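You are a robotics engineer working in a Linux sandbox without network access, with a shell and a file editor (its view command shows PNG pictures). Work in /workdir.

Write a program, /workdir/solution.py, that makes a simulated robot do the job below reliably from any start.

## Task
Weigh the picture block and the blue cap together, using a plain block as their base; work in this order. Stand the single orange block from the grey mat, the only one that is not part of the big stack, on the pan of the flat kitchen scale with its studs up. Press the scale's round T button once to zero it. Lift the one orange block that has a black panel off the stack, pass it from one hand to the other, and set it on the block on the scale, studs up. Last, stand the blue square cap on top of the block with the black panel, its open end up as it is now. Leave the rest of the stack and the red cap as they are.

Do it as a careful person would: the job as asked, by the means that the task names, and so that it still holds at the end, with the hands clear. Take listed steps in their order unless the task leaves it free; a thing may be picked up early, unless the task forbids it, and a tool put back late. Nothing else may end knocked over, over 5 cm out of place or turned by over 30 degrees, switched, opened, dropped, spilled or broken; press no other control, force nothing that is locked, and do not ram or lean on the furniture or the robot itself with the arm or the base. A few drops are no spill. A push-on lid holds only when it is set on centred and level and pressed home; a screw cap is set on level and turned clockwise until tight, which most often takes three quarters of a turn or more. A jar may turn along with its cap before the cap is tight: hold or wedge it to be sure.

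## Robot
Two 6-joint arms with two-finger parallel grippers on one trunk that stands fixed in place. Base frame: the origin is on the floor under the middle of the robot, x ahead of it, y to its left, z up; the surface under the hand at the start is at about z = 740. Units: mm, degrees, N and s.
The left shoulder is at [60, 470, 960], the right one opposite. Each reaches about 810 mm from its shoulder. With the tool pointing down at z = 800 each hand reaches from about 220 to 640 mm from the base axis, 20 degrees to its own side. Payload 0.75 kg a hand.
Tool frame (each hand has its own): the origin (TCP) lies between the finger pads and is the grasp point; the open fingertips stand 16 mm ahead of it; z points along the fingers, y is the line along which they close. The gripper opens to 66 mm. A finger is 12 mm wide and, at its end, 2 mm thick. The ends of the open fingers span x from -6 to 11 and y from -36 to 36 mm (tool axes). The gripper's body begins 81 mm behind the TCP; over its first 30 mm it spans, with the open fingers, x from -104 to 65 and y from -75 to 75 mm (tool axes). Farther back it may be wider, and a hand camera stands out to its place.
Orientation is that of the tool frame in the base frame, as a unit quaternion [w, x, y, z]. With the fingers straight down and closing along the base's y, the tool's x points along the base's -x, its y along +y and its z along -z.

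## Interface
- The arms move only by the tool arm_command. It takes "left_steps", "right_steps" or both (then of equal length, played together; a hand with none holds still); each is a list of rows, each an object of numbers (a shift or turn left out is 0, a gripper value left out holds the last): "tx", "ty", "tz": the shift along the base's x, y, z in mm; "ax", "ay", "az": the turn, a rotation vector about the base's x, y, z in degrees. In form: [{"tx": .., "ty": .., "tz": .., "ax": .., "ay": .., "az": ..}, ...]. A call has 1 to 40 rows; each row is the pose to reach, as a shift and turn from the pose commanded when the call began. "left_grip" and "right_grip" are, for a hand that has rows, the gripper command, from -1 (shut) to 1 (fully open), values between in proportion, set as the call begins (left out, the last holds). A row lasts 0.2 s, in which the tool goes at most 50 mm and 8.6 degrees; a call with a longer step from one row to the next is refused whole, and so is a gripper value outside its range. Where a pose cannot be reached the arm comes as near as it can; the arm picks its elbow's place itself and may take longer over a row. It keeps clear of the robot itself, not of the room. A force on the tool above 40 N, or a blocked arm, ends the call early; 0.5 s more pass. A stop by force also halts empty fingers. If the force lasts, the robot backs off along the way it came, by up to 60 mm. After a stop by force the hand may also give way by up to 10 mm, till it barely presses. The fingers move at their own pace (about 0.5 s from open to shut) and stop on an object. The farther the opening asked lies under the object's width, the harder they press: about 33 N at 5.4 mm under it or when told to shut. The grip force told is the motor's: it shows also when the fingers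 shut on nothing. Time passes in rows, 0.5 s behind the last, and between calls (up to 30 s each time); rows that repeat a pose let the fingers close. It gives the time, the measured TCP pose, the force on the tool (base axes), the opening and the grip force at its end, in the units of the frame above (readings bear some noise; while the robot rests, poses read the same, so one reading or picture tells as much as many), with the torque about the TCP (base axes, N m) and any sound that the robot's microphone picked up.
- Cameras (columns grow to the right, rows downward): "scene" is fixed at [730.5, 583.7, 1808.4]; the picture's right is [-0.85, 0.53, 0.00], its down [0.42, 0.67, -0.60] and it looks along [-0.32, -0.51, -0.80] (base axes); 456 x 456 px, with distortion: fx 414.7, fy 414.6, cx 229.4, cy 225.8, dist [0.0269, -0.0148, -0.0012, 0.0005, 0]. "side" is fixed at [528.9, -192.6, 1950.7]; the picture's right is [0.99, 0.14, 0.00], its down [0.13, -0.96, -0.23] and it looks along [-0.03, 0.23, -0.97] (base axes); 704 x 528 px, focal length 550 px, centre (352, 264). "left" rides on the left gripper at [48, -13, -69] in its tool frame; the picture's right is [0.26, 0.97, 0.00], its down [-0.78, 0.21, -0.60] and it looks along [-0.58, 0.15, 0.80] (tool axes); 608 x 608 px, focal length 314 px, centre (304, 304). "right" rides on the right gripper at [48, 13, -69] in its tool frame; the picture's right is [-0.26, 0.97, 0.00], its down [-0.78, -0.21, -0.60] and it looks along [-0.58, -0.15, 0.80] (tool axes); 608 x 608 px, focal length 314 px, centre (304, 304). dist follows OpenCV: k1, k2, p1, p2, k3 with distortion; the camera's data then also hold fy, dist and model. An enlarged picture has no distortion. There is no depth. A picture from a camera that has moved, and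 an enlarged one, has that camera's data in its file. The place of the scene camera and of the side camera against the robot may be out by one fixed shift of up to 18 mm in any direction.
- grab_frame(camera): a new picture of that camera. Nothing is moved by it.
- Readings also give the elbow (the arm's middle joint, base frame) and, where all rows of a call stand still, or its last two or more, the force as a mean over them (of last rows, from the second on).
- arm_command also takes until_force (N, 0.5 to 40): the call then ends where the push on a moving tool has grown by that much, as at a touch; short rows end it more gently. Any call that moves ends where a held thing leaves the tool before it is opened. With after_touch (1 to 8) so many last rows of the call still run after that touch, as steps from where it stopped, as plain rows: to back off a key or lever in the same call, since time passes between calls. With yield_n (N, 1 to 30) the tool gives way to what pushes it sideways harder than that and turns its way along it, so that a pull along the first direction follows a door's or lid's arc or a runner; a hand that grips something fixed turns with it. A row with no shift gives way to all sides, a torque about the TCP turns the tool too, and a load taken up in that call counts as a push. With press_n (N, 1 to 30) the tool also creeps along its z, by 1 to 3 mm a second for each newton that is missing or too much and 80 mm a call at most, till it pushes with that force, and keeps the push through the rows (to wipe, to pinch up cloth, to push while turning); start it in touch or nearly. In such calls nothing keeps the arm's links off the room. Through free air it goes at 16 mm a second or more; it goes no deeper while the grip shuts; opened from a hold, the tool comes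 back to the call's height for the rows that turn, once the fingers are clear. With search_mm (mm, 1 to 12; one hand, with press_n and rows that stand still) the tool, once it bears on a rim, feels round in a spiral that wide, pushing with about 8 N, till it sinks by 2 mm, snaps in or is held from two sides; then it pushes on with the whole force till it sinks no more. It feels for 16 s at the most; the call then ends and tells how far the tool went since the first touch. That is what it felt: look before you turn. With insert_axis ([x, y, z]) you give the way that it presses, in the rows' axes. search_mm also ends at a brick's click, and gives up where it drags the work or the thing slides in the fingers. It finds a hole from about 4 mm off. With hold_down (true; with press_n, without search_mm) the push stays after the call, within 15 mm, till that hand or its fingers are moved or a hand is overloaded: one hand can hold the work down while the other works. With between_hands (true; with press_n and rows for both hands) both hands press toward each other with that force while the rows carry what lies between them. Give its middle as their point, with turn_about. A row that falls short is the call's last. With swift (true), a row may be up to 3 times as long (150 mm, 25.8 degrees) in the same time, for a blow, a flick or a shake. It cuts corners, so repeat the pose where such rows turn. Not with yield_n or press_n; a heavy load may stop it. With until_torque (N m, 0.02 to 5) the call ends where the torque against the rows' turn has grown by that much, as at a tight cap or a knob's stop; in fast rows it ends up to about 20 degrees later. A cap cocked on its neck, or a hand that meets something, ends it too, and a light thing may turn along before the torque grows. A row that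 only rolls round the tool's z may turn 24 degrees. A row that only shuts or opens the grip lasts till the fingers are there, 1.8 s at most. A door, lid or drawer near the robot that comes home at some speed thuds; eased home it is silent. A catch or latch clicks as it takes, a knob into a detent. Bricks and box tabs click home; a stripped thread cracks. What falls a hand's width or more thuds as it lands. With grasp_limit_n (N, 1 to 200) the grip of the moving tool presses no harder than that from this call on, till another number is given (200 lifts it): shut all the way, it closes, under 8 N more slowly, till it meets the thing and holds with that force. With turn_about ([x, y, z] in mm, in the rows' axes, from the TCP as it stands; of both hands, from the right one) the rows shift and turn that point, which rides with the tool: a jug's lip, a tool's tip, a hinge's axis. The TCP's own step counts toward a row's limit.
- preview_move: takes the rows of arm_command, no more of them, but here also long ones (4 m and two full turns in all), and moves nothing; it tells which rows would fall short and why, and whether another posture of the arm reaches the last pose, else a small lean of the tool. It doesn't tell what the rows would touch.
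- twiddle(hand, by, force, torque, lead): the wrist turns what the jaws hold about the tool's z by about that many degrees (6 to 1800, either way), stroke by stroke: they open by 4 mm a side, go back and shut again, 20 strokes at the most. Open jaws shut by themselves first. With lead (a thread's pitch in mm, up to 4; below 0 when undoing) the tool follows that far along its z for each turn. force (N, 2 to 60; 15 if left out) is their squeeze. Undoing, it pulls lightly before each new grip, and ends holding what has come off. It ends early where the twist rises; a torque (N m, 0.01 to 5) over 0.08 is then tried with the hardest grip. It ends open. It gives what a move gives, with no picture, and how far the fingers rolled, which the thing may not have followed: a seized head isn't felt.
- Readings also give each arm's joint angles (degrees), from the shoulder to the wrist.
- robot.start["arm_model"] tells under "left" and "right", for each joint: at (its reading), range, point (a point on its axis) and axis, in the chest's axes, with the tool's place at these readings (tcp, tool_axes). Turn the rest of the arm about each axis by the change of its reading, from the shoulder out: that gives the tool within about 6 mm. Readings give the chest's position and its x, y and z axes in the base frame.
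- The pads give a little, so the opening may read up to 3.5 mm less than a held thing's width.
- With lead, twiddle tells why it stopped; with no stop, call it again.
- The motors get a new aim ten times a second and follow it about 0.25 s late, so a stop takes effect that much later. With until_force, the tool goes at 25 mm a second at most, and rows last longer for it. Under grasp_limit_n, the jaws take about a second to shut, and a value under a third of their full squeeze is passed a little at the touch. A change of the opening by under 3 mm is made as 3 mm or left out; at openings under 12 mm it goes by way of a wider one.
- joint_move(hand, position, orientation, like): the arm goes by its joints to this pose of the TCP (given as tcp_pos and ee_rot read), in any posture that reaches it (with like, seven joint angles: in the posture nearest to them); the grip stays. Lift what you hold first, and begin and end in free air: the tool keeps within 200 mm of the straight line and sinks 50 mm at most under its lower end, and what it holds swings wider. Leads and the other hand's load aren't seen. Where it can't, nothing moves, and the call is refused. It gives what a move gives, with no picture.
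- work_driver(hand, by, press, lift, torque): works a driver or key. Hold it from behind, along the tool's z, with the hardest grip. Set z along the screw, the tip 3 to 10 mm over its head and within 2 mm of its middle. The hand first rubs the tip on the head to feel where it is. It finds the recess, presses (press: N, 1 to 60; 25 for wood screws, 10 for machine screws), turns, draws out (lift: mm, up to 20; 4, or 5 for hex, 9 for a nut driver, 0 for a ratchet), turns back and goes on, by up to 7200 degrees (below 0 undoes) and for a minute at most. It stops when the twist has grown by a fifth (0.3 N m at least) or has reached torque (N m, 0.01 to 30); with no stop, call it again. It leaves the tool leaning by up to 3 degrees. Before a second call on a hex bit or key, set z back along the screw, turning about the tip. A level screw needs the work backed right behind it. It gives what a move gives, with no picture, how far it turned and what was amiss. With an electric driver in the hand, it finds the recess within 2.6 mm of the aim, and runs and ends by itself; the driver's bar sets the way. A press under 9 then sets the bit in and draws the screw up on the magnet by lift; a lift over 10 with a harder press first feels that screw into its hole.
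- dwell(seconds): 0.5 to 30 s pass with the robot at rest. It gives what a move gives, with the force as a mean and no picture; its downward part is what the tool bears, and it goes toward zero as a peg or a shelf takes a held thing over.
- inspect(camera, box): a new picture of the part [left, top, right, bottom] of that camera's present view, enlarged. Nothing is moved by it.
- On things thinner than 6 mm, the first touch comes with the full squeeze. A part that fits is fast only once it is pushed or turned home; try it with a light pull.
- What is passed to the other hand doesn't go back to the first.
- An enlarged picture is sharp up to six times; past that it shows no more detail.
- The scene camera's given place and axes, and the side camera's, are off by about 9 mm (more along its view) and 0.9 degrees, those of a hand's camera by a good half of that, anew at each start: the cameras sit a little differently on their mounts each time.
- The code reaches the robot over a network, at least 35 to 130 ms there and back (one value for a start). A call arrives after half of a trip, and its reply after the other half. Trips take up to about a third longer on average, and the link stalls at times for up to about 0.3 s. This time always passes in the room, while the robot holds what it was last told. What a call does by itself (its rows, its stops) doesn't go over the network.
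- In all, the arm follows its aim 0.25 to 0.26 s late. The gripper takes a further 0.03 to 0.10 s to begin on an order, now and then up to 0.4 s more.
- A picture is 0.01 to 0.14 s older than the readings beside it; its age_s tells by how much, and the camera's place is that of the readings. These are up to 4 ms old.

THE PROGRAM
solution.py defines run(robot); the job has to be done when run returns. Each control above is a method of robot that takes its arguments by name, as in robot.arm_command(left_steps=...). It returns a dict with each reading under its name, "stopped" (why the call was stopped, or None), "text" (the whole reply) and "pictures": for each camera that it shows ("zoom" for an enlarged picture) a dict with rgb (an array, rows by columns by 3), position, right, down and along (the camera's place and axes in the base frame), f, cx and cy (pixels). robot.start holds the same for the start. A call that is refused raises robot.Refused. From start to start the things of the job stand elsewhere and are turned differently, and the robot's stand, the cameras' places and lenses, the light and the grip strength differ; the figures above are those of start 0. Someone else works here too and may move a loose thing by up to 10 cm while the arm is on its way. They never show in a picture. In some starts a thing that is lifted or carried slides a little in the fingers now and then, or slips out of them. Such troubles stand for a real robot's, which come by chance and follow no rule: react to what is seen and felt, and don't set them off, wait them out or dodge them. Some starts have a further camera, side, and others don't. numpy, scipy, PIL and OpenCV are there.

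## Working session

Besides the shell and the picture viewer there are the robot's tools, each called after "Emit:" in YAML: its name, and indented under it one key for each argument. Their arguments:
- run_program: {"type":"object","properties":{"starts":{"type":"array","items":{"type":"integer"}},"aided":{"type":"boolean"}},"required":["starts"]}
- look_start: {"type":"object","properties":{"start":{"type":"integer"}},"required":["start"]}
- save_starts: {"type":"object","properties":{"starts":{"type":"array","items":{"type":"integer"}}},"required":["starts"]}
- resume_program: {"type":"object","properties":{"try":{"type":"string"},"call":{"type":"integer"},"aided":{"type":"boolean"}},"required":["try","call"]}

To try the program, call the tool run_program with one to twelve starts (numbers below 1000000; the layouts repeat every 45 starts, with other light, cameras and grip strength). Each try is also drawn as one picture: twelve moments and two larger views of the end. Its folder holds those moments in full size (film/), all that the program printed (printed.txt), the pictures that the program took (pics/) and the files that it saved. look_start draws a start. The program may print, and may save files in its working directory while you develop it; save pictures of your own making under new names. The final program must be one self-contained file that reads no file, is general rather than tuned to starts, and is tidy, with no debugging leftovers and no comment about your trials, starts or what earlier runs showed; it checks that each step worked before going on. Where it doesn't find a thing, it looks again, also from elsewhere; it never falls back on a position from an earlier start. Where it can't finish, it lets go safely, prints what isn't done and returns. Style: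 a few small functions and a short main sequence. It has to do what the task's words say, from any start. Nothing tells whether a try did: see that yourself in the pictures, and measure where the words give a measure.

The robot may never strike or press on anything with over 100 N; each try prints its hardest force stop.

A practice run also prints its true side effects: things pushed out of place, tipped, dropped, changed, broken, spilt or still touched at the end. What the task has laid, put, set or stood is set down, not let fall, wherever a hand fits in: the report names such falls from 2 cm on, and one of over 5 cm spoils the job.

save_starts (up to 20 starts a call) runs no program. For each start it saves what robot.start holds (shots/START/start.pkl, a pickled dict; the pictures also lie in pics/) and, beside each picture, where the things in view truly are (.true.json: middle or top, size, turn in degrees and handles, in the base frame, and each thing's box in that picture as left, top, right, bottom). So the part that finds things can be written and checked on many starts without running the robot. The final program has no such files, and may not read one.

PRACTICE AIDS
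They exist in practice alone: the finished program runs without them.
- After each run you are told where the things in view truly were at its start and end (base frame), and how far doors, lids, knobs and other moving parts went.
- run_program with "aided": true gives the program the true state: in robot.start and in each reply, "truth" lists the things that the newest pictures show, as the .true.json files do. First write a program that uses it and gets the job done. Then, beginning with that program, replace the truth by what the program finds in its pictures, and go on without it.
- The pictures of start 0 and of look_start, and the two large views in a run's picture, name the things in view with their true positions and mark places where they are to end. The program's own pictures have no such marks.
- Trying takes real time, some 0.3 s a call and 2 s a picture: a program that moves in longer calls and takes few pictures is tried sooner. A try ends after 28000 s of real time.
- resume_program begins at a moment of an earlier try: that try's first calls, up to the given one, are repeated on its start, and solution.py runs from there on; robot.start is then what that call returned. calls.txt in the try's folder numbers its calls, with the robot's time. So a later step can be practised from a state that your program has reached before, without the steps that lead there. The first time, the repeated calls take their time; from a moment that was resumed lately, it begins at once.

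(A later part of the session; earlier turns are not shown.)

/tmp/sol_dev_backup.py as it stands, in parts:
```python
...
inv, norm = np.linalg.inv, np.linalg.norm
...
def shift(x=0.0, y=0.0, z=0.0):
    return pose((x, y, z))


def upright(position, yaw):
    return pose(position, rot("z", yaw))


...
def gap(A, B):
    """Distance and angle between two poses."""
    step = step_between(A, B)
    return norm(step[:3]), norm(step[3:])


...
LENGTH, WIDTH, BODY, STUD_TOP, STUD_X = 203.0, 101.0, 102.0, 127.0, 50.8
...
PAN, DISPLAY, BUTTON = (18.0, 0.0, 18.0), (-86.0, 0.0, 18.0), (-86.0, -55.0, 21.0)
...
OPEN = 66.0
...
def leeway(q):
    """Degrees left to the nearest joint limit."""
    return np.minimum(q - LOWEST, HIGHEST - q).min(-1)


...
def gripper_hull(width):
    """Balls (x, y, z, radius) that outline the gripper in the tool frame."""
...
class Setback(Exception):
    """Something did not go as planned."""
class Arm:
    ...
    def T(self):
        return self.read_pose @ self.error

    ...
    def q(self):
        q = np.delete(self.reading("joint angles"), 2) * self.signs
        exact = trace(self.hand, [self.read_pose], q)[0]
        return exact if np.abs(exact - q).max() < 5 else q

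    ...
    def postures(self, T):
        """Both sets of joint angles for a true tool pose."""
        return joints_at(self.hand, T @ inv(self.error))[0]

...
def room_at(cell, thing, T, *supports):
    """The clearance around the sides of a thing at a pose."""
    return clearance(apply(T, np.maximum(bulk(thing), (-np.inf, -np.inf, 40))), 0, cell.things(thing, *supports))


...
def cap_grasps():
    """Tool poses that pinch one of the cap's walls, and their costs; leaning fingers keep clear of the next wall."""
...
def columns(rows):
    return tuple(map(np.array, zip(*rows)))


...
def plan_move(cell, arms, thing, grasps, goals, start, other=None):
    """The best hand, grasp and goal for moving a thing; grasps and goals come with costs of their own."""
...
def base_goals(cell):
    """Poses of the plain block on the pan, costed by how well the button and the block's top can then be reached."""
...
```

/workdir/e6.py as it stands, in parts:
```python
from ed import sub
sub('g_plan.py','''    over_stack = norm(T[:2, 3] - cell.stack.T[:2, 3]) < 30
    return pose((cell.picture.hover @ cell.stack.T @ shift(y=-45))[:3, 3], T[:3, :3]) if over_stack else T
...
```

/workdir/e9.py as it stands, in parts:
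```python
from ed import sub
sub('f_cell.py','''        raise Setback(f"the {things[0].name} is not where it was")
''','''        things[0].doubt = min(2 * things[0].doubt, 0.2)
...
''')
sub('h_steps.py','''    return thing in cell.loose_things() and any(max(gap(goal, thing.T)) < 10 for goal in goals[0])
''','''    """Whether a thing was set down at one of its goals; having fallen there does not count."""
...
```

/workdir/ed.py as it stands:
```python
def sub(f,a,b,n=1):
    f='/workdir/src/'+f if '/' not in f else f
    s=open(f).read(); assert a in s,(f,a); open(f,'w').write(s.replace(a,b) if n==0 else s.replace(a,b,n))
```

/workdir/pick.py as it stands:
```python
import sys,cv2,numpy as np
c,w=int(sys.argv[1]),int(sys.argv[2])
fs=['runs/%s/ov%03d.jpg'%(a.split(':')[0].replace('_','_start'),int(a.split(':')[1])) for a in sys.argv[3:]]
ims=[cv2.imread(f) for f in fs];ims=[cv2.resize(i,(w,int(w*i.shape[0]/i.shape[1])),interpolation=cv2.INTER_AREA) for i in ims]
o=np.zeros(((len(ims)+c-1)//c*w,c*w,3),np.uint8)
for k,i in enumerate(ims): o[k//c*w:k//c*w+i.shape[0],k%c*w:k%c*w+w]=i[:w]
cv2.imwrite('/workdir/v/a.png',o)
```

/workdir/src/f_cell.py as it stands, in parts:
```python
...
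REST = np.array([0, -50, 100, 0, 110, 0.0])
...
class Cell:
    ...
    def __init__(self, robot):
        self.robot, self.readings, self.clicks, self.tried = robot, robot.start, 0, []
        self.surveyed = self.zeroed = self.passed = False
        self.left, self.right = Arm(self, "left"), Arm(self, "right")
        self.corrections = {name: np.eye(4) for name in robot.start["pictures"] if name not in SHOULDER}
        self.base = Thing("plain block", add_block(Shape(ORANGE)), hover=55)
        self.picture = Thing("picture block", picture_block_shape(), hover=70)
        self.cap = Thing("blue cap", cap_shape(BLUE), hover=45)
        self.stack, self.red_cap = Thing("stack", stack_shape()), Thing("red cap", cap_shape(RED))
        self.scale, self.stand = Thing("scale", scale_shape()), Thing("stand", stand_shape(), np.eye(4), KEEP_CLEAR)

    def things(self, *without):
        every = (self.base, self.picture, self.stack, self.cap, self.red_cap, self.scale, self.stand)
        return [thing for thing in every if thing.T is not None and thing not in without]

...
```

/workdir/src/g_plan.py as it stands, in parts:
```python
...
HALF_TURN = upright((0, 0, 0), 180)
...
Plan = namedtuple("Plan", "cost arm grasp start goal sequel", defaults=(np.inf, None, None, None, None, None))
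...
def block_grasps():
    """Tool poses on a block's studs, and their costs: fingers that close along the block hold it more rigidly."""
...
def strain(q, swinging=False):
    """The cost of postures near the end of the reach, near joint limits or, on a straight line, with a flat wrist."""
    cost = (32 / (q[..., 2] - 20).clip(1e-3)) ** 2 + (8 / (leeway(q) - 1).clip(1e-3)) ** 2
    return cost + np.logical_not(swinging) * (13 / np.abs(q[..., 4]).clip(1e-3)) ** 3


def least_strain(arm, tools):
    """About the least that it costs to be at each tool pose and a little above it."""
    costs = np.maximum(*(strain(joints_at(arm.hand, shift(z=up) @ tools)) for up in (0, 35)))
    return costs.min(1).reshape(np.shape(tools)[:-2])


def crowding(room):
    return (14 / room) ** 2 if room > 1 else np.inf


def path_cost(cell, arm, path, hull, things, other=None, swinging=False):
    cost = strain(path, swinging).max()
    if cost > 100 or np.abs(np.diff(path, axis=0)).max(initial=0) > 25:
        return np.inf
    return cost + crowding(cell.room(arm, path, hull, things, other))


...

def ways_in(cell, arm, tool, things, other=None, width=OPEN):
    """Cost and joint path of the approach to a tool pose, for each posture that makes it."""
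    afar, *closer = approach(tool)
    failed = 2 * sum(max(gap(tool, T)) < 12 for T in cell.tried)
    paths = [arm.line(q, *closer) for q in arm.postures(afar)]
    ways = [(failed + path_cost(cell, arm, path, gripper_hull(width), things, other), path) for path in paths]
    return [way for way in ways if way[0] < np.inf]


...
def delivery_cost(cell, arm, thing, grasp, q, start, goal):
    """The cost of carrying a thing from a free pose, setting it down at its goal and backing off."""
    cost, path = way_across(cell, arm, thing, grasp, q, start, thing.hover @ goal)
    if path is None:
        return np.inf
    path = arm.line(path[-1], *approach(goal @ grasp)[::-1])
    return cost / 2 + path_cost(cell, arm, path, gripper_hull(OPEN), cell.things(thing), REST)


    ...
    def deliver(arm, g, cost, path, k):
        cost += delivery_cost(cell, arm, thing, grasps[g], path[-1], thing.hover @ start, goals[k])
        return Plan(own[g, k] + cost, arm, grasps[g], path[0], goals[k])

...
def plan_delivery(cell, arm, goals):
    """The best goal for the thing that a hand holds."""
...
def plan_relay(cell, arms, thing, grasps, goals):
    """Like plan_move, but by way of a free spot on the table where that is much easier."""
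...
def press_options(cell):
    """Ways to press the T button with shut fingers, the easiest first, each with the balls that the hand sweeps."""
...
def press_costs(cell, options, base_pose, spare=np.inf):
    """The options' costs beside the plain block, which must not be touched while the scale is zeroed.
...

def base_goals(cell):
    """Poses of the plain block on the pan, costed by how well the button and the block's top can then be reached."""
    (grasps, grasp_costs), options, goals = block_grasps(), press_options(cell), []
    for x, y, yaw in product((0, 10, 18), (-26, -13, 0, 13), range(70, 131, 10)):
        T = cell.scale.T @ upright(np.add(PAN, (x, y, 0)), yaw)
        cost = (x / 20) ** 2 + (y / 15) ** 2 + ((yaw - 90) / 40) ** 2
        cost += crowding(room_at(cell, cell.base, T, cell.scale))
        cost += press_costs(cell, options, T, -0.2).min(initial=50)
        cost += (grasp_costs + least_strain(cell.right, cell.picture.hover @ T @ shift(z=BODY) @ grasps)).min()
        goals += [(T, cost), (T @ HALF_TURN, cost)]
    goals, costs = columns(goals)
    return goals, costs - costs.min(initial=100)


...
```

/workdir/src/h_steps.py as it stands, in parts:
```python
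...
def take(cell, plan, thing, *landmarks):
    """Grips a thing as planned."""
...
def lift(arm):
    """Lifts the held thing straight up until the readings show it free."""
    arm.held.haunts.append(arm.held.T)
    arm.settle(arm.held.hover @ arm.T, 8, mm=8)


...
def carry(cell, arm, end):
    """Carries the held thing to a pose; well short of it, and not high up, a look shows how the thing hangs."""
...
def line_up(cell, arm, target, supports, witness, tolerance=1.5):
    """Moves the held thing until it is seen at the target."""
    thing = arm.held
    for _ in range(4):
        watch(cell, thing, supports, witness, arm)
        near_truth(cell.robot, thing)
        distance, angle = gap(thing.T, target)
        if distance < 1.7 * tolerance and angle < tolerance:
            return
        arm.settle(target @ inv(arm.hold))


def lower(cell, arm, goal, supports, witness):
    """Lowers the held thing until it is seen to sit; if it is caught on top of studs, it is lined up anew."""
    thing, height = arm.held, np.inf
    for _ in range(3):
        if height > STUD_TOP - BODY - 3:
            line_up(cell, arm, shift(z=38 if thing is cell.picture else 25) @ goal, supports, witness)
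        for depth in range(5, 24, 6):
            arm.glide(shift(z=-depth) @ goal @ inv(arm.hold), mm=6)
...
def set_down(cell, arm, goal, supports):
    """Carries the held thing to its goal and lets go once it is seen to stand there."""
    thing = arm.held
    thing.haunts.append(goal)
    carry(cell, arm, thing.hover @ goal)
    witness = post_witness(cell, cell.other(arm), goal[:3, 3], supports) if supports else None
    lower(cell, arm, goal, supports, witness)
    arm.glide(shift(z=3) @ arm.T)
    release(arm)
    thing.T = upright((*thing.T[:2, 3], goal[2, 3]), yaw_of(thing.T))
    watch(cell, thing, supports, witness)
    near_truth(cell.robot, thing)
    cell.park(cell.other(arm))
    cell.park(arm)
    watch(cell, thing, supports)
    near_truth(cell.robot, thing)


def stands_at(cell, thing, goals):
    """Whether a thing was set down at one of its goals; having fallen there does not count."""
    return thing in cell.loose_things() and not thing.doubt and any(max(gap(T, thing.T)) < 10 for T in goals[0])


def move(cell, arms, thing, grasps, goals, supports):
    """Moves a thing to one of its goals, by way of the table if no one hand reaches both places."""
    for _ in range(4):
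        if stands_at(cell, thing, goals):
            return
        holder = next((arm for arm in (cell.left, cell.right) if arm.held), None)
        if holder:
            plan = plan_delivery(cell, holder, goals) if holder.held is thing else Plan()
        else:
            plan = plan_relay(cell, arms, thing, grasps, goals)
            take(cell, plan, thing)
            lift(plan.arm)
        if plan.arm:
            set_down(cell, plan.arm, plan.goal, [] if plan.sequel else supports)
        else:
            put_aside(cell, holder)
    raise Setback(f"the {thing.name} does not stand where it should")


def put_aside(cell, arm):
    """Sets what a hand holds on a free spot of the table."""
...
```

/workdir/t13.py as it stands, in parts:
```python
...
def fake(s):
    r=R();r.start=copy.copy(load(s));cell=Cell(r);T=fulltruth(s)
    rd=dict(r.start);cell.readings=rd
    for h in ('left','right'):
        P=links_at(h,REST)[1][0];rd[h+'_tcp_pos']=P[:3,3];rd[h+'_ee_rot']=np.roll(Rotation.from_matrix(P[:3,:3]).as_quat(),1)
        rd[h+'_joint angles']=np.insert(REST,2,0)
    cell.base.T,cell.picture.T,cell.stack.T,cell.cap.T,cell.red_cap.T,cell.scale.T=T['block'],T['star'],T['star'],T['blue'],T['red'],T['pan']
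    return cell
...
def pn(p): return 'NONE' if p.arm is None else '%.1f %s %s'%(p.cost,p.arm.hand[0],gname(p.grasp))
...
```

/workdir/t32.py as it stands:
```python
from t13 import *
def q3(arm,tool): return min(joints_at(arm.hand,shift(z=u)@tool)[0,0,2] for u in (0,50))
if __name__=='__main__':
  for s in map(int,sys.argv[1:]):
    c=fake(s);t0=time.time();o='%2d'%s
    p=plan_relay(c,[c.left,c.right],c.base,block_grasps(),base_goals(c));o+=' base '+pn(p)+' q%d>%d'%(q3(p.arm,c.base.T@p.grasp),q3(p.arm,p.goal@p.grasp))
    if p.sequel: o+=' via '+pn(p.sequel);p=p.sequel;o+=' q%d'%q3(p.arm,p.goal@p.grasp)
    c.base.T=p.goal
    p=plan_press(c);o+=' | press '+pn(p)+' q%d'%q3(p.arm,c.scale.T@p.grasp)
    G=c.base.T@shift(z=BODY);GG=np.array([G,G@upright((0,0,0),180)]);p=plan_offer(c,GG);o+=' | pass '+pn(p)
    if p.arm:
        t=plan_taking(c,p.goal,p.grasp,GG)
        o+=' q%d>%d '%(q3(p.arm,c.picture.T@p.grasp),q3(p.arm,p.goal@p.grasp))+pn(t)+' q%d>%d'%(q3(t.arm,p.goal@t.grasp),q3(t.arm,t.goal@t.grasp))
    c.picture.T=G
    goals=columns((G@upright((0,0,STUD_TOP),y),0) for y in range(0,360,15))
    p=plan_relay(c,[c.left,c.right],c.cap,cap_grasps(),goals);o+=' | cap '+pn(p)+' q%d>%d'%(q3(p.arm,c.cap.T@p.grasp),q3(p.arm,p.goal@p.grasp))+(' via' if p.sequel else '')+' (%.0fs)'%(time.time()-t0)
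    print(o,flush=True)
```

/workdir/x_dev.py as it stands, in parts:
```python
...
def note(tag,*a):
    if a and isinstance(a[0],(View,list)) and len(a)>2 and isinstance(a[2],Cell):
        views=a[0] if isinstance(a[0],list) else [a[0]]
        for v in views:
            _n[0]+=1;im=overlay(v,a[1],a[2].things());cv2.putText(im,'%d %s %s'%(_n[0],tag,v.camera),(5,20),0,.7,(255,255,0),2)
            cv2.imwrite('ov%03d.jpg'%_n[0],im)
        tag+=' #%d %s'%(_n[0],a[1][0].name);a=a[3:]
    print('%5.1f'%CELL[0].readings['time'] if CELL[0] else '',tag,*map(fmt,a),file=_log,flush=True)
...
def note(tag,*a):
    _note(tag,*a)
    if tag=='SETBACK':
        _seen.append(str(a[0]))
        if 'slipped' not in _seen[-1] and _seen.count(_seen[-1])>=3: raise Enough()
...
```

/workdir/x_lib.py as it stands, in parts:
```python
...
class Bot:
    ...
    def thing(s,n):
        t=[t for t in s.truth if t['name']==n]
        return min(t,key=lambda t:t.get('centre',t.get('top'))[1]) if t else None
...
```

```bash
cd /workdir && python3 - <<'E'
from ed import sub
sub('g_plan.py','''    cost = (32 / (q[..., 2] - 20).clip(1e-3)) ** 2 + (8 / (leeway(q) - 1).clip(1e-3)) ** 2
''','''    elbow = q[..., 2]
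    cost = (32 / (elbow - 20).clip(1e-3)) ** 2 + (55 - elbow).clip(0) / 3 + (8 / (leeway(q) - 1).clip(1e-3)) ** 2
''')
sub('g_plan.py','''def ways_in(cell,''','''def tries_near(cell, tool, within):
    return sum(max(gap(tool, T)) < within for T in cell.tried)


def ways_in(cell,''')
sub('g_plan.py','''    failed = 2 * sum(max(gap(tool, T)) < 12 for T in cell.tried)
''','''    failed = 2 * tries_near(cell, tool, 12)
''')
sub('g_plan.py','''    return cost / 2 + path_cost(cell, arm, path, gripper_hull(OPEN), cell.things(thing), REST)
''','''    failed = 3 * tries_near(cell, goal @ grasp, 30)
    return failed + cost / 2 + path_cost(cell, arm, path, gripper_hull(OPEN), cell.things(thing), REST)
''')
sub('h_steps.py','''    thing.haunts.append(goal)
    carry(''','''    thing.haunts.append(goal)
    cell.tried.append(goal @ inv(arm.hold))
    carry(''')
sub('h_steps.py','''    for _ in range(4):
        if stands_at(cell, thing, goals):
            return
        holder = next((arm for arm in (cell.left, cell.right) if arm.held), None)
        if holder:
            plan = plan_delivery(cell, holder, goals) if holder.held is thing else Plan()
        else:
            plan = plan_relay(cell, arms, thing, grasps, goals)
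            take(cell, plan, thing)
            lift(plan.arm)
        if plan.arm:
            set_down(cell, plan.arm, plan.goal, [] if plan.sequel else supports)
        else:
            put_aside(cell, holder)
    raise Setback(f"the {thing.name} does not stand where it should")
''','''    for _ in range(7):
        if stands_at(cell, thing, goals):
            return
        holder = next((arm for arm in (cell.left, cell.right) if arm.held), None)
        if holder:
            deliver(cell, holder, thing, goals, supports)
        else:
            plan = plan_relay(cell, arms, thing, grasps, goals)
            take(cell, plan, thing)
            lift(plan.arm)
            if plan.sequel:
                set_down(cell, plan.arm, plan.goal, [])
    raise Setback(f"the {thing.name} does not stand where it should")
''')
sub('h_steps.py','''def move(cell, arms''','''def deliver(cell, arm, thing, goals, supports):
    """Sets the held thing on a goal or, if that is too hard with this hold, aside; each new hold is judged milder."""
    plan = plan_delivery(cell, arm, goals) if arm.held is thing else Plan()
    note("delivery", plan.cost)
    if plan.cost < 13 + 6 * cell.new_holds:
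        set_down(cell, arm, plan.goal, supports)
    else:
        cell.new_holds += 1
        put_aside(cell, arm)


def move(cell, arms''')
sub('f_cell.py','''        self.robot, self.readings, self.clicks, self.tried = robot, robot.start, 0, []
''','''        self.robot, self.readings, self.clicks, self.tried, self.new_holds = robot, robot.start, 0, [], 0
''')
E
grep -n "deliver" src/g_plan.py
(OMP_NUM_THREADS=1 python3 t32.py 1 21 22 27 24 > /tmp/a1.txt 2>&1 &) ; OMP_NUM_THREADS=1 timeout 570 python3 t32.py 25 37 26 20 34 > /tmp/a2.txt 2>&1; sleep 60; cat /tmp/a1.txt /tmp/a2.txt
```

```text
147:def delivery_cost(cell, arm, thing, grasp, q, start, goal):
164:    def deliver(arm, g, cost, path, k):
165:        cost += delivery_cost(cell, arm, thing, grasps[g], path[-1], thing.hover @ start, goals[k])
169:        return best_of(cheapest(bounds[a, g] + cost, partial(deliver, arms[a], g, cost, path), 6)
175:def plan_delivery(cell, arm, goals):
180:        cost = delivery_cost(cell, arm, arm.held, grasp, arm.q, arm.held.T, goals[k])
 1 base 7.4 r s30u q67>122 via 3.7 l s45d q117 | press 3.2 l a15u q107 | pass 8.7 l a70u q92>60 3.7 r a70u q85>60 | cap 5.7 l a45d q92>105 (59s)
21 base 4.3 r a70d q107>76 | press 2.3 l s5u q87 | pass 9.4 l a70u q78>79 2.1 r s45u q99>65 | cap 12.3 r s0 q127>104 via (60s)
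22 base 2.9 r s60u q102>85 | press 2.3 l s5u q89 | pass 7.2 l a70u q86>63 2.4 r s45u q91>63 | cap 12.2 r a0 q114>104 via (50s)
27 base 2.4 r s45u q58>86 | press 2.3 r a15 q89 | pass 10.6 l a70u q72>59 2.8 r s60u q117>88 | cap 9.2 l s45u q62>72 (73s)
24 base 3.4 r a70u q106>81 | press 2.4 l a15d q86 | pass 10.1 l a70u q72>63 2.6 r s60u q103>70 | cap 6.0 l s45u q82>80 (33s)
25 base 5.8 r s60u q88>81 via 1.3 l s15d q111 | press 9.9 l a25d q132 | pass 16.2 l a55u q73>71 9.1 r a70d q81>54 | cap 3.2 l s15u q111>82 (25s)
37 base 9.0 r s45d q61>60 via 4.3 l s45u q133 | press 3.2 l a15u q105 | pass 13.2 l a55d q52>75 3.6 r a70u q63>62 | cap 8.4 l a30d q76>89 (116s)
26 base 1.3 r s15u q83>81 | press 2.3 r a15d q104 | pass 9.3 l a70u q72>63 1.9 r s30u q75>81 | cap 4.8 r s45d q134>74 (38s)
20 base 2.8 r s60u q76>83 | press 2.5 l s15d q81 | pass 10.3 l a70u q72>59 2.5 r s45u q86>60 | cap 7.6 l a45d q62>80 (79s)
34 base 4.1 r a70u q98>90 | press 3.1 r a5 q87 | pass 8.1 l a70u q79>63 1.9 r s45u q91>82 | cap 5.3 r s45d q134>58 (19s)
```

```bash
cd /workdir && python3 - <<'E'
from ed import sub
sub('g_plan.py','(55 - elbow).clip(0) / 3','(50 - elbow).clip(0) / 2')
sub('g_plan.py','least_strain(cell.right, cell.picture.hover @ T @ shift(z=BODY) @ grasps)','least_strain(cell.right, T @ shift(z=BODY + 35) @ grasps)')
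sub('h_steps.py','def deliver(cell, arm','def bring_home(cell, arm')
sub('h_steps.py','            deliver(cell, holder','            bring_home(cell, holder')
E
(OMP_NUM_THREADS=1 python3 t32.py 1 21 22 27 24 > /tmp/a1.txt 2>&1 &) ; OMP_NUM_THREADS=1 timeout 570 python3 t32.py 25 37 12 16 > /tmp/a2.txt 2>&1; sleep 45; cat /tmp/a1.txt /tmp/a2.txt; grep -h "plan picture" runs/060_start{37,82,172}/log.txt
```

```text
 1 base 4.6 r s60u q68>63 | press 2.6 l a15 q102 | pass 8.7 l a70u q92>67 4.7 r s60u q87>53 | cap 5.5 l a45d q92>106 (14s)
21 base 4.3 r a70d q107>76 | press 2.3 l s5u q87 | pass 9.4 l a70u q78>79 2.1 r s45u q99>65 | cap 12.3 r s0 q127>104 via (56s)
22 base 2.9 r s60u q102>85 | press 2.3 l s5u q89 | pass 7.0 l a70u q86>63 2.4 r s45u q91>63 | cap 12.2 r a0 q114>104 via (47s)
27 base 2.4 r s45u q58>86 | press 2.3 r a15 q89 | pass 10.6 l a70u q72>59 2.8 r s60u q117>88 | cap 8.4 r s45u q145>49 (73s)
25 base 5.8 r s60u q88>81 via 1.3 l s15d q108 | press 2.6 l s15d q126 | pass 13.1 l a55u q73>71 6.0 r a70u q81>52 | cap 3.2 l s15u q111>78 (25s)
37 base 9.0 r s45d q61>60 via 4.3 l s45u q133 | press 3.2 l a15u q105 | pass 15.8 l a55d q52>60 3.4 r a70u q105>62 | cap 8.4 l a30d q76>89 (125s)
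12 base 3.6 r a70u q94>79 | press 3.3 r a25d q99 | pass 6.9 l a70u q79>63 1.9 r s45u q91>86 | cap 5.2 r s45u q149>62 (15s)
16 base 2.9 r s60u q91>64 | press 2.7 l a15u q103 | pass 8.3 l a70u q86>78 4.2 r s60u q105>54 | cap 4.0 l a30u q88>95 (14s)
177.4 plan picture block 14.13 left [-3.8 15.  76.2  1.5 33.9 -1.7] [ 540. -110.  805.] False
209.7 plan picture block 9.41 left [ -39.1   39.2   84.6  -86.9  -47.6 -117.9] [ 470. -190.  805.] False
242.5 plan picture block 11.00 left [ -39.3   34.7   93.2  -80.2  -44.8 -124.1] [ 470. -190.  805.] False
289.7 plan picture block 3.46 right [ -5.9  36.2  76.6  63.  100.2  61.2] [380.5 193.8 860.4] False
185.6 plan picture block 14.23 left [-2.7 14.  77.6  0.4 33.3 -0.4] [ 400. -190.  805.] False
212.9 plan picture block 3.38 right [-7.7 25.9 98.4 62.5 97.8 51.2] [376.2 201.9 859.8] False
182.3 plan picture block 14.16 left [-2.3 13.6 78.2 -0.7 33.2  1. ] [ 400. -190.  805.] False
227.3 plan picture block 10.84 left [-50.   28.   86.7 -62.1  29.4  78.4] [ 400. -190.  805.] False
264.9 plan picture block 3.38 right [-7.7 25.  99.  62.4 97.2 51.2] [371.2 205.2 860.2] False
```

```bash
cd /workdir && cat > t34.py <<'E'
from t32 import *
for s in map(int,sys.argv[1:]):
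    c=fake(s)
    goals,costs=base_goals(c);k=costs.argmin()
    for dy in (0,-13,-26):
        c.base.T=shift(y=dy)@goals[k];G=c.base.T@shift(z=BODY);c.picture.T=G
        gl=columns((G@upright((0,0,STUD_TOP),y),0) for y in range(0,360,15))
        d=plan_move(c,[c.left,c.right],c.cap,cap_grasps(),gl,c.cap.T)
        print(s,dy,G[:2,3],'direct',pn(d),q3(d.arm,d.goal@d.grasp))
        if dy==0:
            p=plan_relay(c,[c.left,c.right],c.cap,cap_grasps(),gl)
            if p.sequel: n=p.sequel;print('  relay',pn(p),p.goal[:2,3],pn(n),n.arm.postures(p.goal@n.grasp),n.arm.postures(n.goal@n.grasp))
E
python3 t34.py 21 22
```

```text
21 0 [358.  97.] direct 14.6 r s45u 39.22571817169525
  relay 12.3 r s0 [250. -80.] 8.9 l s30u [[ -79.8   44.2   72.6   33.9   62.    84.3]
 [ -79.8   44.2   72.6 -146.1  -62.   -95.7]] [[ -41.7    8.4   82.1  -15.4   63.4 -148. ]
 [ -41.7    8.4   82.1  164.6  -63.4   32. ]]
21 -13 [358.  84.] direct 8.2 r s45u 46.0335511307813
21 -26 [358.  71.] direct 5.8 r s45u 51.66919580306665
22 0 [358. 102.] direct 18.0 r a45u 36.098931482090165
  relay 12.2 r a0 [250. -80.] 8.8 l a30u [[ -79.8   44.2   72.6   33.9   62.    84.3]
 [ -79.8   44.2   72.6 -146.1  -62.   -95.7]] [[ -41.2    7.7   83.   -15.7   63.3 -147.3]
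 [ -41.2    7.7   83.   164.3  -63.3   32.7]]
22 -13 [358.  89.] direct 10.4 r a45u 43.5912207103877
22 -26 [358.  76.] direct 6.0 r a45u 49.6053757259516
```

```bash
cd /workdir && python3 - <<'E'
from ed import sub
sub('g_plan.py','''def base_goals(cell):
    """Poses of the plain block on the pan, costed by how well the button and the block's top can then be reached."""
    (grasps, grasp_costs), options, goals = block_grasps(), press_options(cell), []
    for x, y, yaw in product((0, 10, 18), (-26, -13, 0, 13), range(70, 131, 10)):
        T = cell.scale.T @ upright(np.add(PAN, (x, y, 0)), yaw)
        cost = (x / 20) ** 2 + (y / 15) ** 2 + ((yaw - 90) / 40) ** 2
        cost += crowding(room_at(cell, cell.base, T, cell.scale))
        cost += press_costs(cell, options, T, -0.2).min(initial=50)
        cost += (grasp_costs + least_strain(cell.right, T @ shift(z=BODY + 35) @ grasps)).min()
        goals += [(T, cost), (T @ HALF_TURN, cost)]
''','''def topping_cost(cell, foot):
    """About what it costs to stand the cap on a tower with this foot: with one hand, or else by way of the table."""
    grasps, costs = cap_grasps()
    tools = np.array([foot @ upright((0, 0, BODY + STUD_TOP), yaw) @ grasps for yaw in range(0, 360, 30)])
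    return min(np.min(costs + least_strain(arm, cell.cap.T @ grasps) + 1.5 * least_strain(arm, tools), initial=10)
               for arm in (cell.left, cell.right))


def base_goals(cell):
    """Poses of the plain block on the pan, costed by how well the button and the block's top can then be reached."""
    (grasps, grasp_costs), options, goals = block_grasps(), press_options(cell), []
    for x, y in product((0, 10, 18), (-26, -13, 0, 13)):
        foot = cell.scale.T @ shift(*PAN) @ shift(x, y)
        spot_cost = (x / 20) ** 2 + (y / 15) ** 2 + topping_cost(cell, foot)
        for yaw in range(70, 131, 10):
            T = foot @ upright((0, 0, 0), yaw)
            cost = spot_cost + ((yaw - 90) / 40) ** 2 + crowding(room_at(cell, cell.base, T, cell.scale))
            cost += press_costs(cell, options, T, -0.2).min(initial=50)
            cost += (grasp_costs + least_strain(cell.right, T @ shift(z=BODY + 35) @ grasps)).min()
            goals += [(T, cost), (T @ HALF_TURN, cost)]
''')
E
grep -n "def shift" -A3 src/a_geom.py; sed -i "s/    c.base.T=p.goal$/    c.base.T=p.goal;o+=' %s %d'%(np.round(apply(inv(c.scale.T),p.goal[:3,3])-PAN)[:2].astype(int),yaw_of(p.goal)%180)/" t32.py
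(OMP_NUM_THREADS=1 python3 t32.py 21 22 27 24 0 3 8 12 > /tmp/a1.txt 2>&1 &) ; OMP_NUM_THREADS=1 timeout 570 python3 t32.py 25 26 20 5 2 34 11 > /tmp/a2.txt 2>&1; sleep 20; cat /tmp/a1.txt /tmp/a2.txt
```

```text
35:def shift(x=0.0, y=0.0, z=0.0):
36-    return pose((x, y, z))
37-
38-
21 base 4.6 r a70d q107>66 [  0 -13] 119 | press 3.7 r a15u q82 | pass 9.1 l a70u q78>79 1.8 r s45u q99>75 | cap 7.3 r s45u q135>46 (74s)
22 base 2.0 r s30d q76>67 [  0 -13] 119 | press 3.8 r a15u q81 | pass 6.6 l a70u q86>63 2.1 r s45u q91>74 | cap 9.4 r a45u q141>44 (54s)
27 base 2.4 r s45u q58>86 [0 0] 109 | press 2.3 r a15 q89 | pass 10.6 l a70u q72>59 2.8 r s60u q117>88 | cap 8.4 r s45u q145>49 (76s)
24 base 3.4 r a70u q106>81 [0 0] 99 | press 2.4 l a15d q86 | pass 10.1 l a70u q72>63 3.0 r s45u q91>56 | cap 5.9 l s45u q82>84 (33s)
 0 base 2.8 r a70u q95>88 [0 0] 109 | press 2.2 r a15 q108 | pass 10.1 l a70u q72>77 1.8 r s45u q69>95 | cap 4.6 r s45u q124>73 (43s)
 3 base 2.0 r s15u q66>90 [18  0] 100 | press 1.9 r a5u q109 | pass 6.3 l a70u q86>63 1.9 r s30u q75>89 | cap 3.8 r s30d q132>65 (25s)
 8 base 2.2 r s30d q63>87 [10  0] 99 | press 2.7 r a5u q94 | pass 9.4 l a70u q72>63 2.0 r s30u q75>76 | cap 4.7 r a45u q138>72 (37s)
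12 base 3.6 r a70u q94>79 [18  0] 119 | press 3.3 r a25d q99 | pass 6.9 l a70u q79>63 1.9 r s45u q91>86 | cap 5.2 r s45u q149>62 (14s)
25 base 5.8 r s60u q88>81 via 1.3 l s15d q108 [ 18 -26] 69 | press 2.6 l s15d q126 | pass 13.1 l a55u q73>71 6.0 r a70u q81>52 | cap 3.2 l s15u q111>78 (26s)
26 base 1.3 r s15u q83>81 [0 0] 100 | press 2.3 r a15d q104 | pass 9.3 l a70u q72>63 1.9 r s30u q75>81 | cap 4.5 r s30d q134>55 (37s)
20 base 2.9 r s60u q76>83 [0 0] 109 | press 2.5 l s15d q81 | pass 10.3 l a70u q72>59 2.5 r s45u q86>60 | cap 7.6 l a45d q62>80 (80s)
 5 base 2.9 r s30u q83>60 [0 0] 119 | press 2.5 l s15 q86 | pass 10.0 l a70u q72>59 2.2 r s45u q86>66 | cap 8.7 r a0 q89>102 via (80s)
 2 base 3.5 r s60u q108>77 [0 0] 119 | press 2.9 l a15u q94 | pass 9.3 l a70u q92>67 3.4 r s60u q87>69 | cap 7.3 r s0 q113>85 via (87s)
34 base 4.1 r a70u q98>90 [18  0] 109 | press 3.1 r a5 q87 | pass 6.9 l a70u q79>63 1.9 r s45u q91>82 | cap 5.3 r s45d q134>58 (15s)
11 base 3.9 r a70u q92>67 [18  0] 89 | press 3.2 l a15u q110 | pass 9.4 l a70d q91>96 3.7 r a70u q72>60 | cap 7.0 l a45u q58>95 (13s)
```

```bash
cd /workdir && head -22 runs/060_start33/log.txt | cut -c1-260; python3 pick.py 2 700 060_33:1 060_33:2 060_33:3 060_33:4; cat src/c_vision.py
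```

```text
  1.3 travel left (35 35 35 35) 35
  3.4 travel right (35 35 35 35) 35
  4.7 travel left (35 35 35 35) 35
 15.3 travel left (35 35 35 35) 35
 18.7 travel right (35 35 35 35) 35
 20.4 travel right (35 35 35 35) 35
 22.6 map #4 plain block ((0.99 473) (0.18 74) (0.90 345) (0.96 356) (0.94 530)) ([ 577.8 -205.1  739.9] [757.3 249.7 899.1] [ 299.6 -277.5  739.4] [354.5 266.4 739.9] [344.6  46.4 740.8])
 22.6 SETBACK not found standing: picture block ((block (584.00 -202.00 803.00) -142.00 0) (star block (744.00 283.00 962.00) -93.00 0) (cap marker (305.00 -275.00 787.00) -120.00 0))
 22.6 travel left (35 35 35 35) 35
 35.3 travel left (35 35 35 35) 35
 38.8 travel right (35 35 35 35) 35
 40.5 travel right (35 35 35 35) 35
 42.7 map #8 plain block ((0.98 471) (0.90 425) (0.89 340) (0.94 351) (0.94 530)) ([ 580.9 -205.7  740.7] [738.9 279.7 898.4] [ 302.  -278.5  739.6] [356.2 266.1 739.3] [346.9  45.8 741. ])
 42.7 STEP standing the plain block on the scale
 42.7 plan plain block 1.84 right [ 16.5  19.1  82.9  13.8  50.6 -27.9] [364.9  45.7 759.1] False
 42.7 travel right (35 35 35 35) 35
 52.4 locate plain block (0.99)
 52.4 sight #9 plain block 0.99 99 [-7.4 -4.5  1.5 -0.3 -0.9  0.1]
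 56.4 locate plain block (1.00)
 56.4 sight #10 plain block 1.00 99 [ 2.8 -1.4 -0.6  0.8 -0.1  0.8]
 67.7 gripped 51.30 33.00 [ 2.3  0.4  0.3  0.3 -0.9 -0. ]
 70.6 carry [ 19.2  33.9  71.9  12.6  45.7 -24.7] [ 62.   30.9  73.5 -24.4  55.5  53.6] 40.12 z [56 58 62 66 71 74]
# ---------------------------------------------------------------- pictures and model fitting

RESTING = np.array([40, 40, 1.0, 0.1, 0.1, 15])
LOOSE = np.array([25, 25, 25, 12, 12, 12.0])
FIXED_CAMERA = np.array([7, 7, 9, 0.6, 0.6, 0.6])
HAND_CAMERA = np.array([8, 8, 8, 3, 3, 3.0])


def ramp(x, low, high):
    return np.clip((x - low) / (high - low), 0, 1)


def membership(rgb, colour):
    """How surely pixels have one of the things' colours, from 0 to 1."""
    r, g, b = np.moveaxis(rgb, -1, 0)
    if colour == GREEN:
        return ramp(g - (r + b) / 2, -5, 20)
    if colour == BLUE:
        return ramp((b - 0.75 * g - 0.25 * r) / (b + 25), 0.13, 0.29)
    hue, saturation = (g - b) / np.maximum(r - b, 1), (r - b) / (r + 20)
    if colour == RED:
        return ramp(saturation, 0.25, 0.45) * ramp(-hue, -0.25, -0.15)
    glare = ramp(r, 175, 230)
    return ramp(saturation + 0.33 * glare, 0.5, 0.66) * ramp(hue, 0.15, 0.27) * ramp(r, 45, 75)


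class View:
    """An undistorted picture with its camera's pose."""

    def __init__(self, picture, camera):
        rgb = np.ascontiguousarray(picture["rgb"])
        self.camera, self.f = camera, picture["f"]
        self.centre = np.array([picture["cx"], picture["cy"]]) - 0.5
        if picture.get("dist") is not None:
            K = np.array([[self.f, 0, self.centre[0]], [0, self.f, self.centre[1]], [0, 0, 1]])
            given = K * [[1, 1, 1], [1, picture.get("fy", self.f) / self.f, 1], [1, 1, 1]]
            maps = cv2.initUndistortRectifyMap(given, np.array(picture["dist"], float), None, K, rgb.shape[1::-1],
                                               cv2.CV_32FC1)
            rgb = cv2.remap(rgb, *maps, cv2.INTER_CUBIC, borderMode=cv2.BORDER_REPLICATE)
        self.rgb = cv2.GaussianBlur(rgb.astype(np.float32), (0, 0), 0.8)
        self.size = np.array(rgb.shape[1::-1])
        axes = np.array([picture["right"], picture["down"], picture["along"]], float).T
        self.T = pose(picture["position"], Rotation.from_matrix(axes).as_matrix())
        self.free = np.ones(rgb.shape[:2], np.float32)

    def project(self, points):
        local = apply(inv(self.T), points)
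        return self.f * local[..., :2] / np.maximum(local[..., 2:], 1.0) + self.centre, local[..., 2]

    def sees(self, pixels, margin=2):
        inside = np.all((pixels > margin) & (pixels < self.size - 1 - margin), axis=-1)
        return inside & (sample(self.free, pixels) > 0.5)

    def hide(self, centres, radii):
        """Leaves out the part of the picture that a convex body, spanned by balls, covers."""
        pixels, depth = self.project(centres)
        circle = rot("z", np.arange(0, 360, 30)[:, None])[:, :2, 0]
        rims = (pixels[:, None] + (radii * self.f / depth)[:, None, None] * circle)[depth > 10]
        if len(rims):
            cv2.fillConvexPoly(self.free, cv2.convexHull(np.rint(rims.reshape(-1, 2)).astype(np.int32)), 0)


def sample(image, pixels):
    grid = np.clip(pixels, -1e4, 1e4).astype(np.float32).reshape(-1, pixels.shape[-2] if pixels.ndim > 1 else 1, 2)
    values = cv2.remap(image, grid, None, cv2.INTER_LINEAR, borderMode=cv2.BORDER_REPLICATE)
    return values.reshape(pixels.shape[:-1] + image.shape[2:])


def ray_entries(thing, eye, points):
    """For each ray and each box of the thing: where the ray enters it (1 is at the point), else infinity."""
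    back, planes = inv(thing.T), thing.shape.planes
    start = apply(back, eye)
    speed = np.einsum("nk,bpk->nbp", apply(back, points) - start, planes[..., :3])
    at = (planes[..., 3] - planes[..., :3] @ start) / np.where(np.abs(speed) < 1e-9, 1e-9, speed)
    enter, leave = np.where(speed < 0, at, -np.inf).max(-1), np.where(speed >= 0, at, np.inf).min(-1)
    return np.where((enter < leave) & (leave > 0), enter, np.inf)


def outline(thing, view, scene, cropped=True):
    """Visible outline points of a thing (in its frame), their outward normals in the picture and their colours."""
    e, eye = thing.shape.edges, apply(inv(thing.T), view.T[:3, 3])
    sight, mark = unit(eye - e[:, :3]), e[:, 14] > 0
    first, second = np.sum(e[:, 6:9] * sight, 1), np.sum(e[:, 9:12] * sight, 1)
    keep = np.where(mark, first > 0.15, first * second < 0)
    e, sight, mark = e[keep], sight[keep], mark[keep]
    out = unit(np.cross(e[:, 3:6], sight))
    out *= np.sign(np.sum(out * (e[:, 9:12] + e[:, 6:9] * ~mark[:, None]), 1))[:, None]
    local = e[:, :3] + out * e[:, 12:13]
    points, beside = apply(thing.T, local), apply(thing.T, local + 2.0 * out * ~mark[:, None])
    if not len(e):
        return local, np.zeros((0, 2)), e[:, 13]
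    pixels, depth = view.project(points)
    keep = (depth > 20) & (view.sees(pixels) | (not cropped))
    for other in scene:
        entry = ray_entries(other, view.T[:3, 3], beside)
        if other is thing:
            entry[e[:, 15:16] == np.arange(entry.shape[1])] = np.inf
        blends = ~mark & (other.shape.colour == thing.shape.colour)
        keep &= entry.min(1, initial=np.inf) >= np.where(blends, np.inf, 1 - 3 / depth.clip(20))
    along = view.project(apply(thing.T, local + e[:, 3:6]))[0] - pixels
    normal = unit(along[:, ::-1] * (1, -1))
    normal *= np.sign(np.sum(normal * (view.project(apply(thing.T, local + out))[0] - pixels), 1))[:, None]
    return local[keep], normal[keep], e[keep, 13]


def edge_profiles(view, pixels, normals, colours, reach):
    """How much each place within `reach` pixels along the normals looks like the expected edge."""
    across = np.arange(-reach - 3, reach + 4)
    grid = pixels[:, None] + across[:, None] * normals[:, None]
    sideways = 1.5 * normals[:, None, ::-1] * (1, -1)
    rgb = sum(sample(view.rgb, grid + k * sideways) for k in (-1, 0, 1)) / 3
    change = rgb[:, 4:-2] - rgb[:, 2:-4]
    strength = norm(change, axis=-1)
    for colour in np.unique(colours):
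        rows = colours == colour
        if colour == DARKER:
            strength[rows] *= change[rows].sum(-1) > 0
        elif colour != ANY:
            member = membership(rgb[rows], colour)
            strength[rows] *= ramp(member[:, :-6] - member[:, 6:], 0.15, 0.5)
    usable = view.sees(grid, 0)
    return strength * usable[:, :-6] * usable[:, 6:]


def common_offset(profiles, normals, reach):
    """The shift of the whole outline that most of the edge points agree with."""
    votes = cv2.dilate(np.minimum(profiles, 25).astype(np.float32), np.ones((1, reach // 6 * 2 + 1)))
    votes = cv2.blur(votes, (reach // 6 * 2 + 1, 1))
    steps = np.linspace(-reach, reach, 31)
    shifts = np.array([s for s in product(steps, steps) if norm(s) <= reach])
    index = np.rint(shifts @ normals.T + reach).astype(int).clip(0, 2 * reach)
    total = votes[np.arange(len(normals)), index].sum(1)
    return shifts[np.argmax(total * (1 - 0.15 * norm(shifts, axis=1) / reach))]


def match_edges(thing, view, scene, reach_mm, vote):
    """Outline points, their normals, where their edges were found and whether they were."""
    local, normals, colours = outline(thing, view, scene)
    if len(local) < 6:
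        return None
    pixels, depth = view.project(apply(thing.T, local))
    reach = int(np.clip(reach_mm * view.f / np.median(depth), 3, 110))
    profiles = edge_profiles(view, pixels, normals, colours, reach)
    expected = normals @ common_offset(profiles, normals, reach) if vote else np.zeros(len(local))
    distance = (np.arange(-reach, reach + 1) - expected[:, None]) / (reach * (0.3 if vote else 0.7) + 1)
    peaks = np.zeros_like(profiles)
    middle = profiles[:, 1:-1]
    peaks[:, 1:-1] = middle * ((middle >= profiles[:, :-2]) & (middle >= profiles[:, 2:]) & (middle > 7))
    merit = np.sqrt(peaks) * np.exp(-0.5 * distance ** 2)
    best, rows = merit.argmax(1).clip(1, 2 * reach - 1), np.arange(len(local))
    a, b, c = (profiles[rows, best + k] for k in (-1, 0, 1))
    offset = best - reach + 0.5 * (a - c) / np.minimum(a - 2 * b + c, -1e-6)
    found = merit[rows, best] > 0.5
    return local, normals, pixels + np.where(found, offset, 0)[:, None] * normals, found


def edge_errors(thing, view, match):
    """Distances in mm from the outline to its edges, and how they change as the thing or the view moves."""
    local, normals, edges, _ = match
    points = apply(thing.T, local)
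    pixels, depth = view.project(points)
    error = np.sum((pixels - edges) * normals, 1) * depth / view.f
    push = np.c_[normals, -np.sum(normals * (pixels - view.centre), 1) / view.f] @ view.T[:3, :3].T
    by_thing, by_view = (np.c_[push, np.radians(np.cross(points - T[:3, 3], push))] for T in (thing.T, view.T))
    return error, np.hypot(0.5, depth / view.f), by_thing, -by_view


def improve(slack, before, matches, tolerance):
    """One robust least-squares step of the poses in `slack` toward their edges; they are also drawn to `before`."""
    column = {item: slice(6 * i, 6 * i + 6) for i, item in enumerate(slack)}
    weight = np.concatenate([np.asarray(spread, float) ** -2 for spread in slack.values()])
    H, g = np.diag(weight), weight * np.concatenate([step_between(before[item], item.T) for item in slack])
    for thing, view, match in matches:
        error, noise, *rates = edge_errors(thing, view, match)
        J = np.zeros((len(error), len(g)))
        for item, rate in zip((thing, view), rates):
            if item in slack:
                J[:, column[item]] = rate
        w = 0.3 * match[3] / (1 + (error / np.maximum(tolerance, noise)) ** 2) ** 2
        w /= np.maximum(noise, tolerance / 3) ** 2
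        H, g = H + J.T @ (J * w[:, None]), g + J.T @ (w * error)
    step = -np.linalg.solve(H, g)
    for item in slack:
        item.T = stepped(item.T, step[column[item]])


def fit(things, views, slack, scene=(), reach=25.0, anchors=()):
    """Adjusts the poses in `slack` (thing or view: spread) until the outlines lie on the pictures' edges.

    Returns for each thing the share of its outline that was met, and the number of points that did."""
    scene = list(things) + [t for t in scene if t not in things]
    before = {item: item.T for item in slack} | dict(anchors)
    for stage, span in enumerate([reach, max(reach / 2, 4), max(reach / 4, 3), 3.5, 2.5]):
        matches = [(t, v, match_edges(t, v, scene, span, stage == 0 and reach > 6)) for t in things for v in views]
        matches = [m for m in matches if m[2] is not None]
        for tolerance in np.geomspace(span, max(span / 5, 0.7), 5):
            improve(slack, before, matches, tolerance)
    met = {thing: [] for thing in things}
    for thing, view, match in matches:
        error, noise = edge_errors(thing, view, match)[:2]
        met[thing].extend(match[3] & (np.abs(error) < 0.8 + noise))
    return [(np.mean(m) if m else 0.0, int(np.sum(m))) for m in met.values()]


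def edge_maps(view, colour, spread):
    """For 16 directions: how clearly an edge of this colour faces that way within `spread` pixels."""
    field = view.rgb.mean(2) / 12 if colour in (ANY, DARKER) else membership(view.rgb, colour) * 3
    gx, gy = (cv2.Sobel(field, cv2.CV_32F, *order, scale=-1 / 4) * view.free for order in ((1, 0), (0, 1)))
    size, kernel, maps = np.hypot(gx, gy) + 1e-6, np.ones((2 * spread + 1,) * 2), []
    for angle in np.arange(16) * np.pi / 8:
        agreement = (gx * np.float32(np.cos(angle)) + gy * np.float32(np.sin(angle))) / size
        agreement = np.abs(agreement) if colour == ANY else agreement
        maps.append(cv2.dilate(ramp(agreement, 0.85, 0.96) * ramp(size, 0.3, 1.0), kernel))
    return np.pad(maps, ((0, 0), (1, 1), (1, 1)))


def search(group, view, region, level, yaws, tile=90.0, step=6.0):
    """The score and upright pose of the best match, between two corners, for things that share one frame."""
    shape, low, high = group[0].shape, *np.array(region, float)
    centres = [np.r_[xy, level] for xy in product(*map(np.arange, low + tile / 2, high + tile / 2, (tile, tile)))]
    heights = np.arange(-36, 37, 12) if view.camera in ("left", "right") else [0]
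    offsets = np.array(list(product(*[np.arange(-tile / 2, tile / 2, step)] * 2, heights)))
    spread = int(np.clip(0.6 * step * view.f / norm(view.T[:3, 3] - np.mean(centres, 0)), 1, 8))
    maps = {colour: edge_maps(view, colour, spread) for colour in np.unique(shape.edges[:, 13])}
    coloured = view.free if shape.colour == ANY else view.free * membership(view.rgb, shape.colour)
    coloured, best = cv2.blur(coloured, (16 * spread,) * 2), (0.0, None)
    for centre in centres:
        middles, depth = view.project(centre + offsets + shape.corners[-1].mean(0))
        likely = offsets[(depth > 50) & view.sees(middles) & (sample(coloured, middles) > 0.1)]
        for yaw in yaws if len(likely) else ():
            trials = [Thing(thing.name, thing.shape, upright(centre, yaw)) for thing in group]
            outlines = [outline(trial, view, trials, cropped=trial is not trials[0]) for trial in trials]
            local, normals, colours = map(np.concatenate, zip(*outlines))
            pixels = view.project(apply(trials[0].T, local) + likely[:, None])[0]
            u, v = np.moveaxis((pixels + 1.5).clip(0, view.size + 1).astype(int), -1, 0)
            facing = np.rint(np.arctan2(normals[:, 1], normals[:, 0]) * 8 / np.pi).astype(int) % 16
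            scores = sum(maps[c][facing[colours == c], v[:, colours == c], u[:, colours == c]].sum(1) for c in maps)
            if scores.max() > best[0] * max(len(local), 20):
                best = scores.max() / max(len(local), 20), upright(centre + likely[scores.argmax()], yaw)
    return best
```

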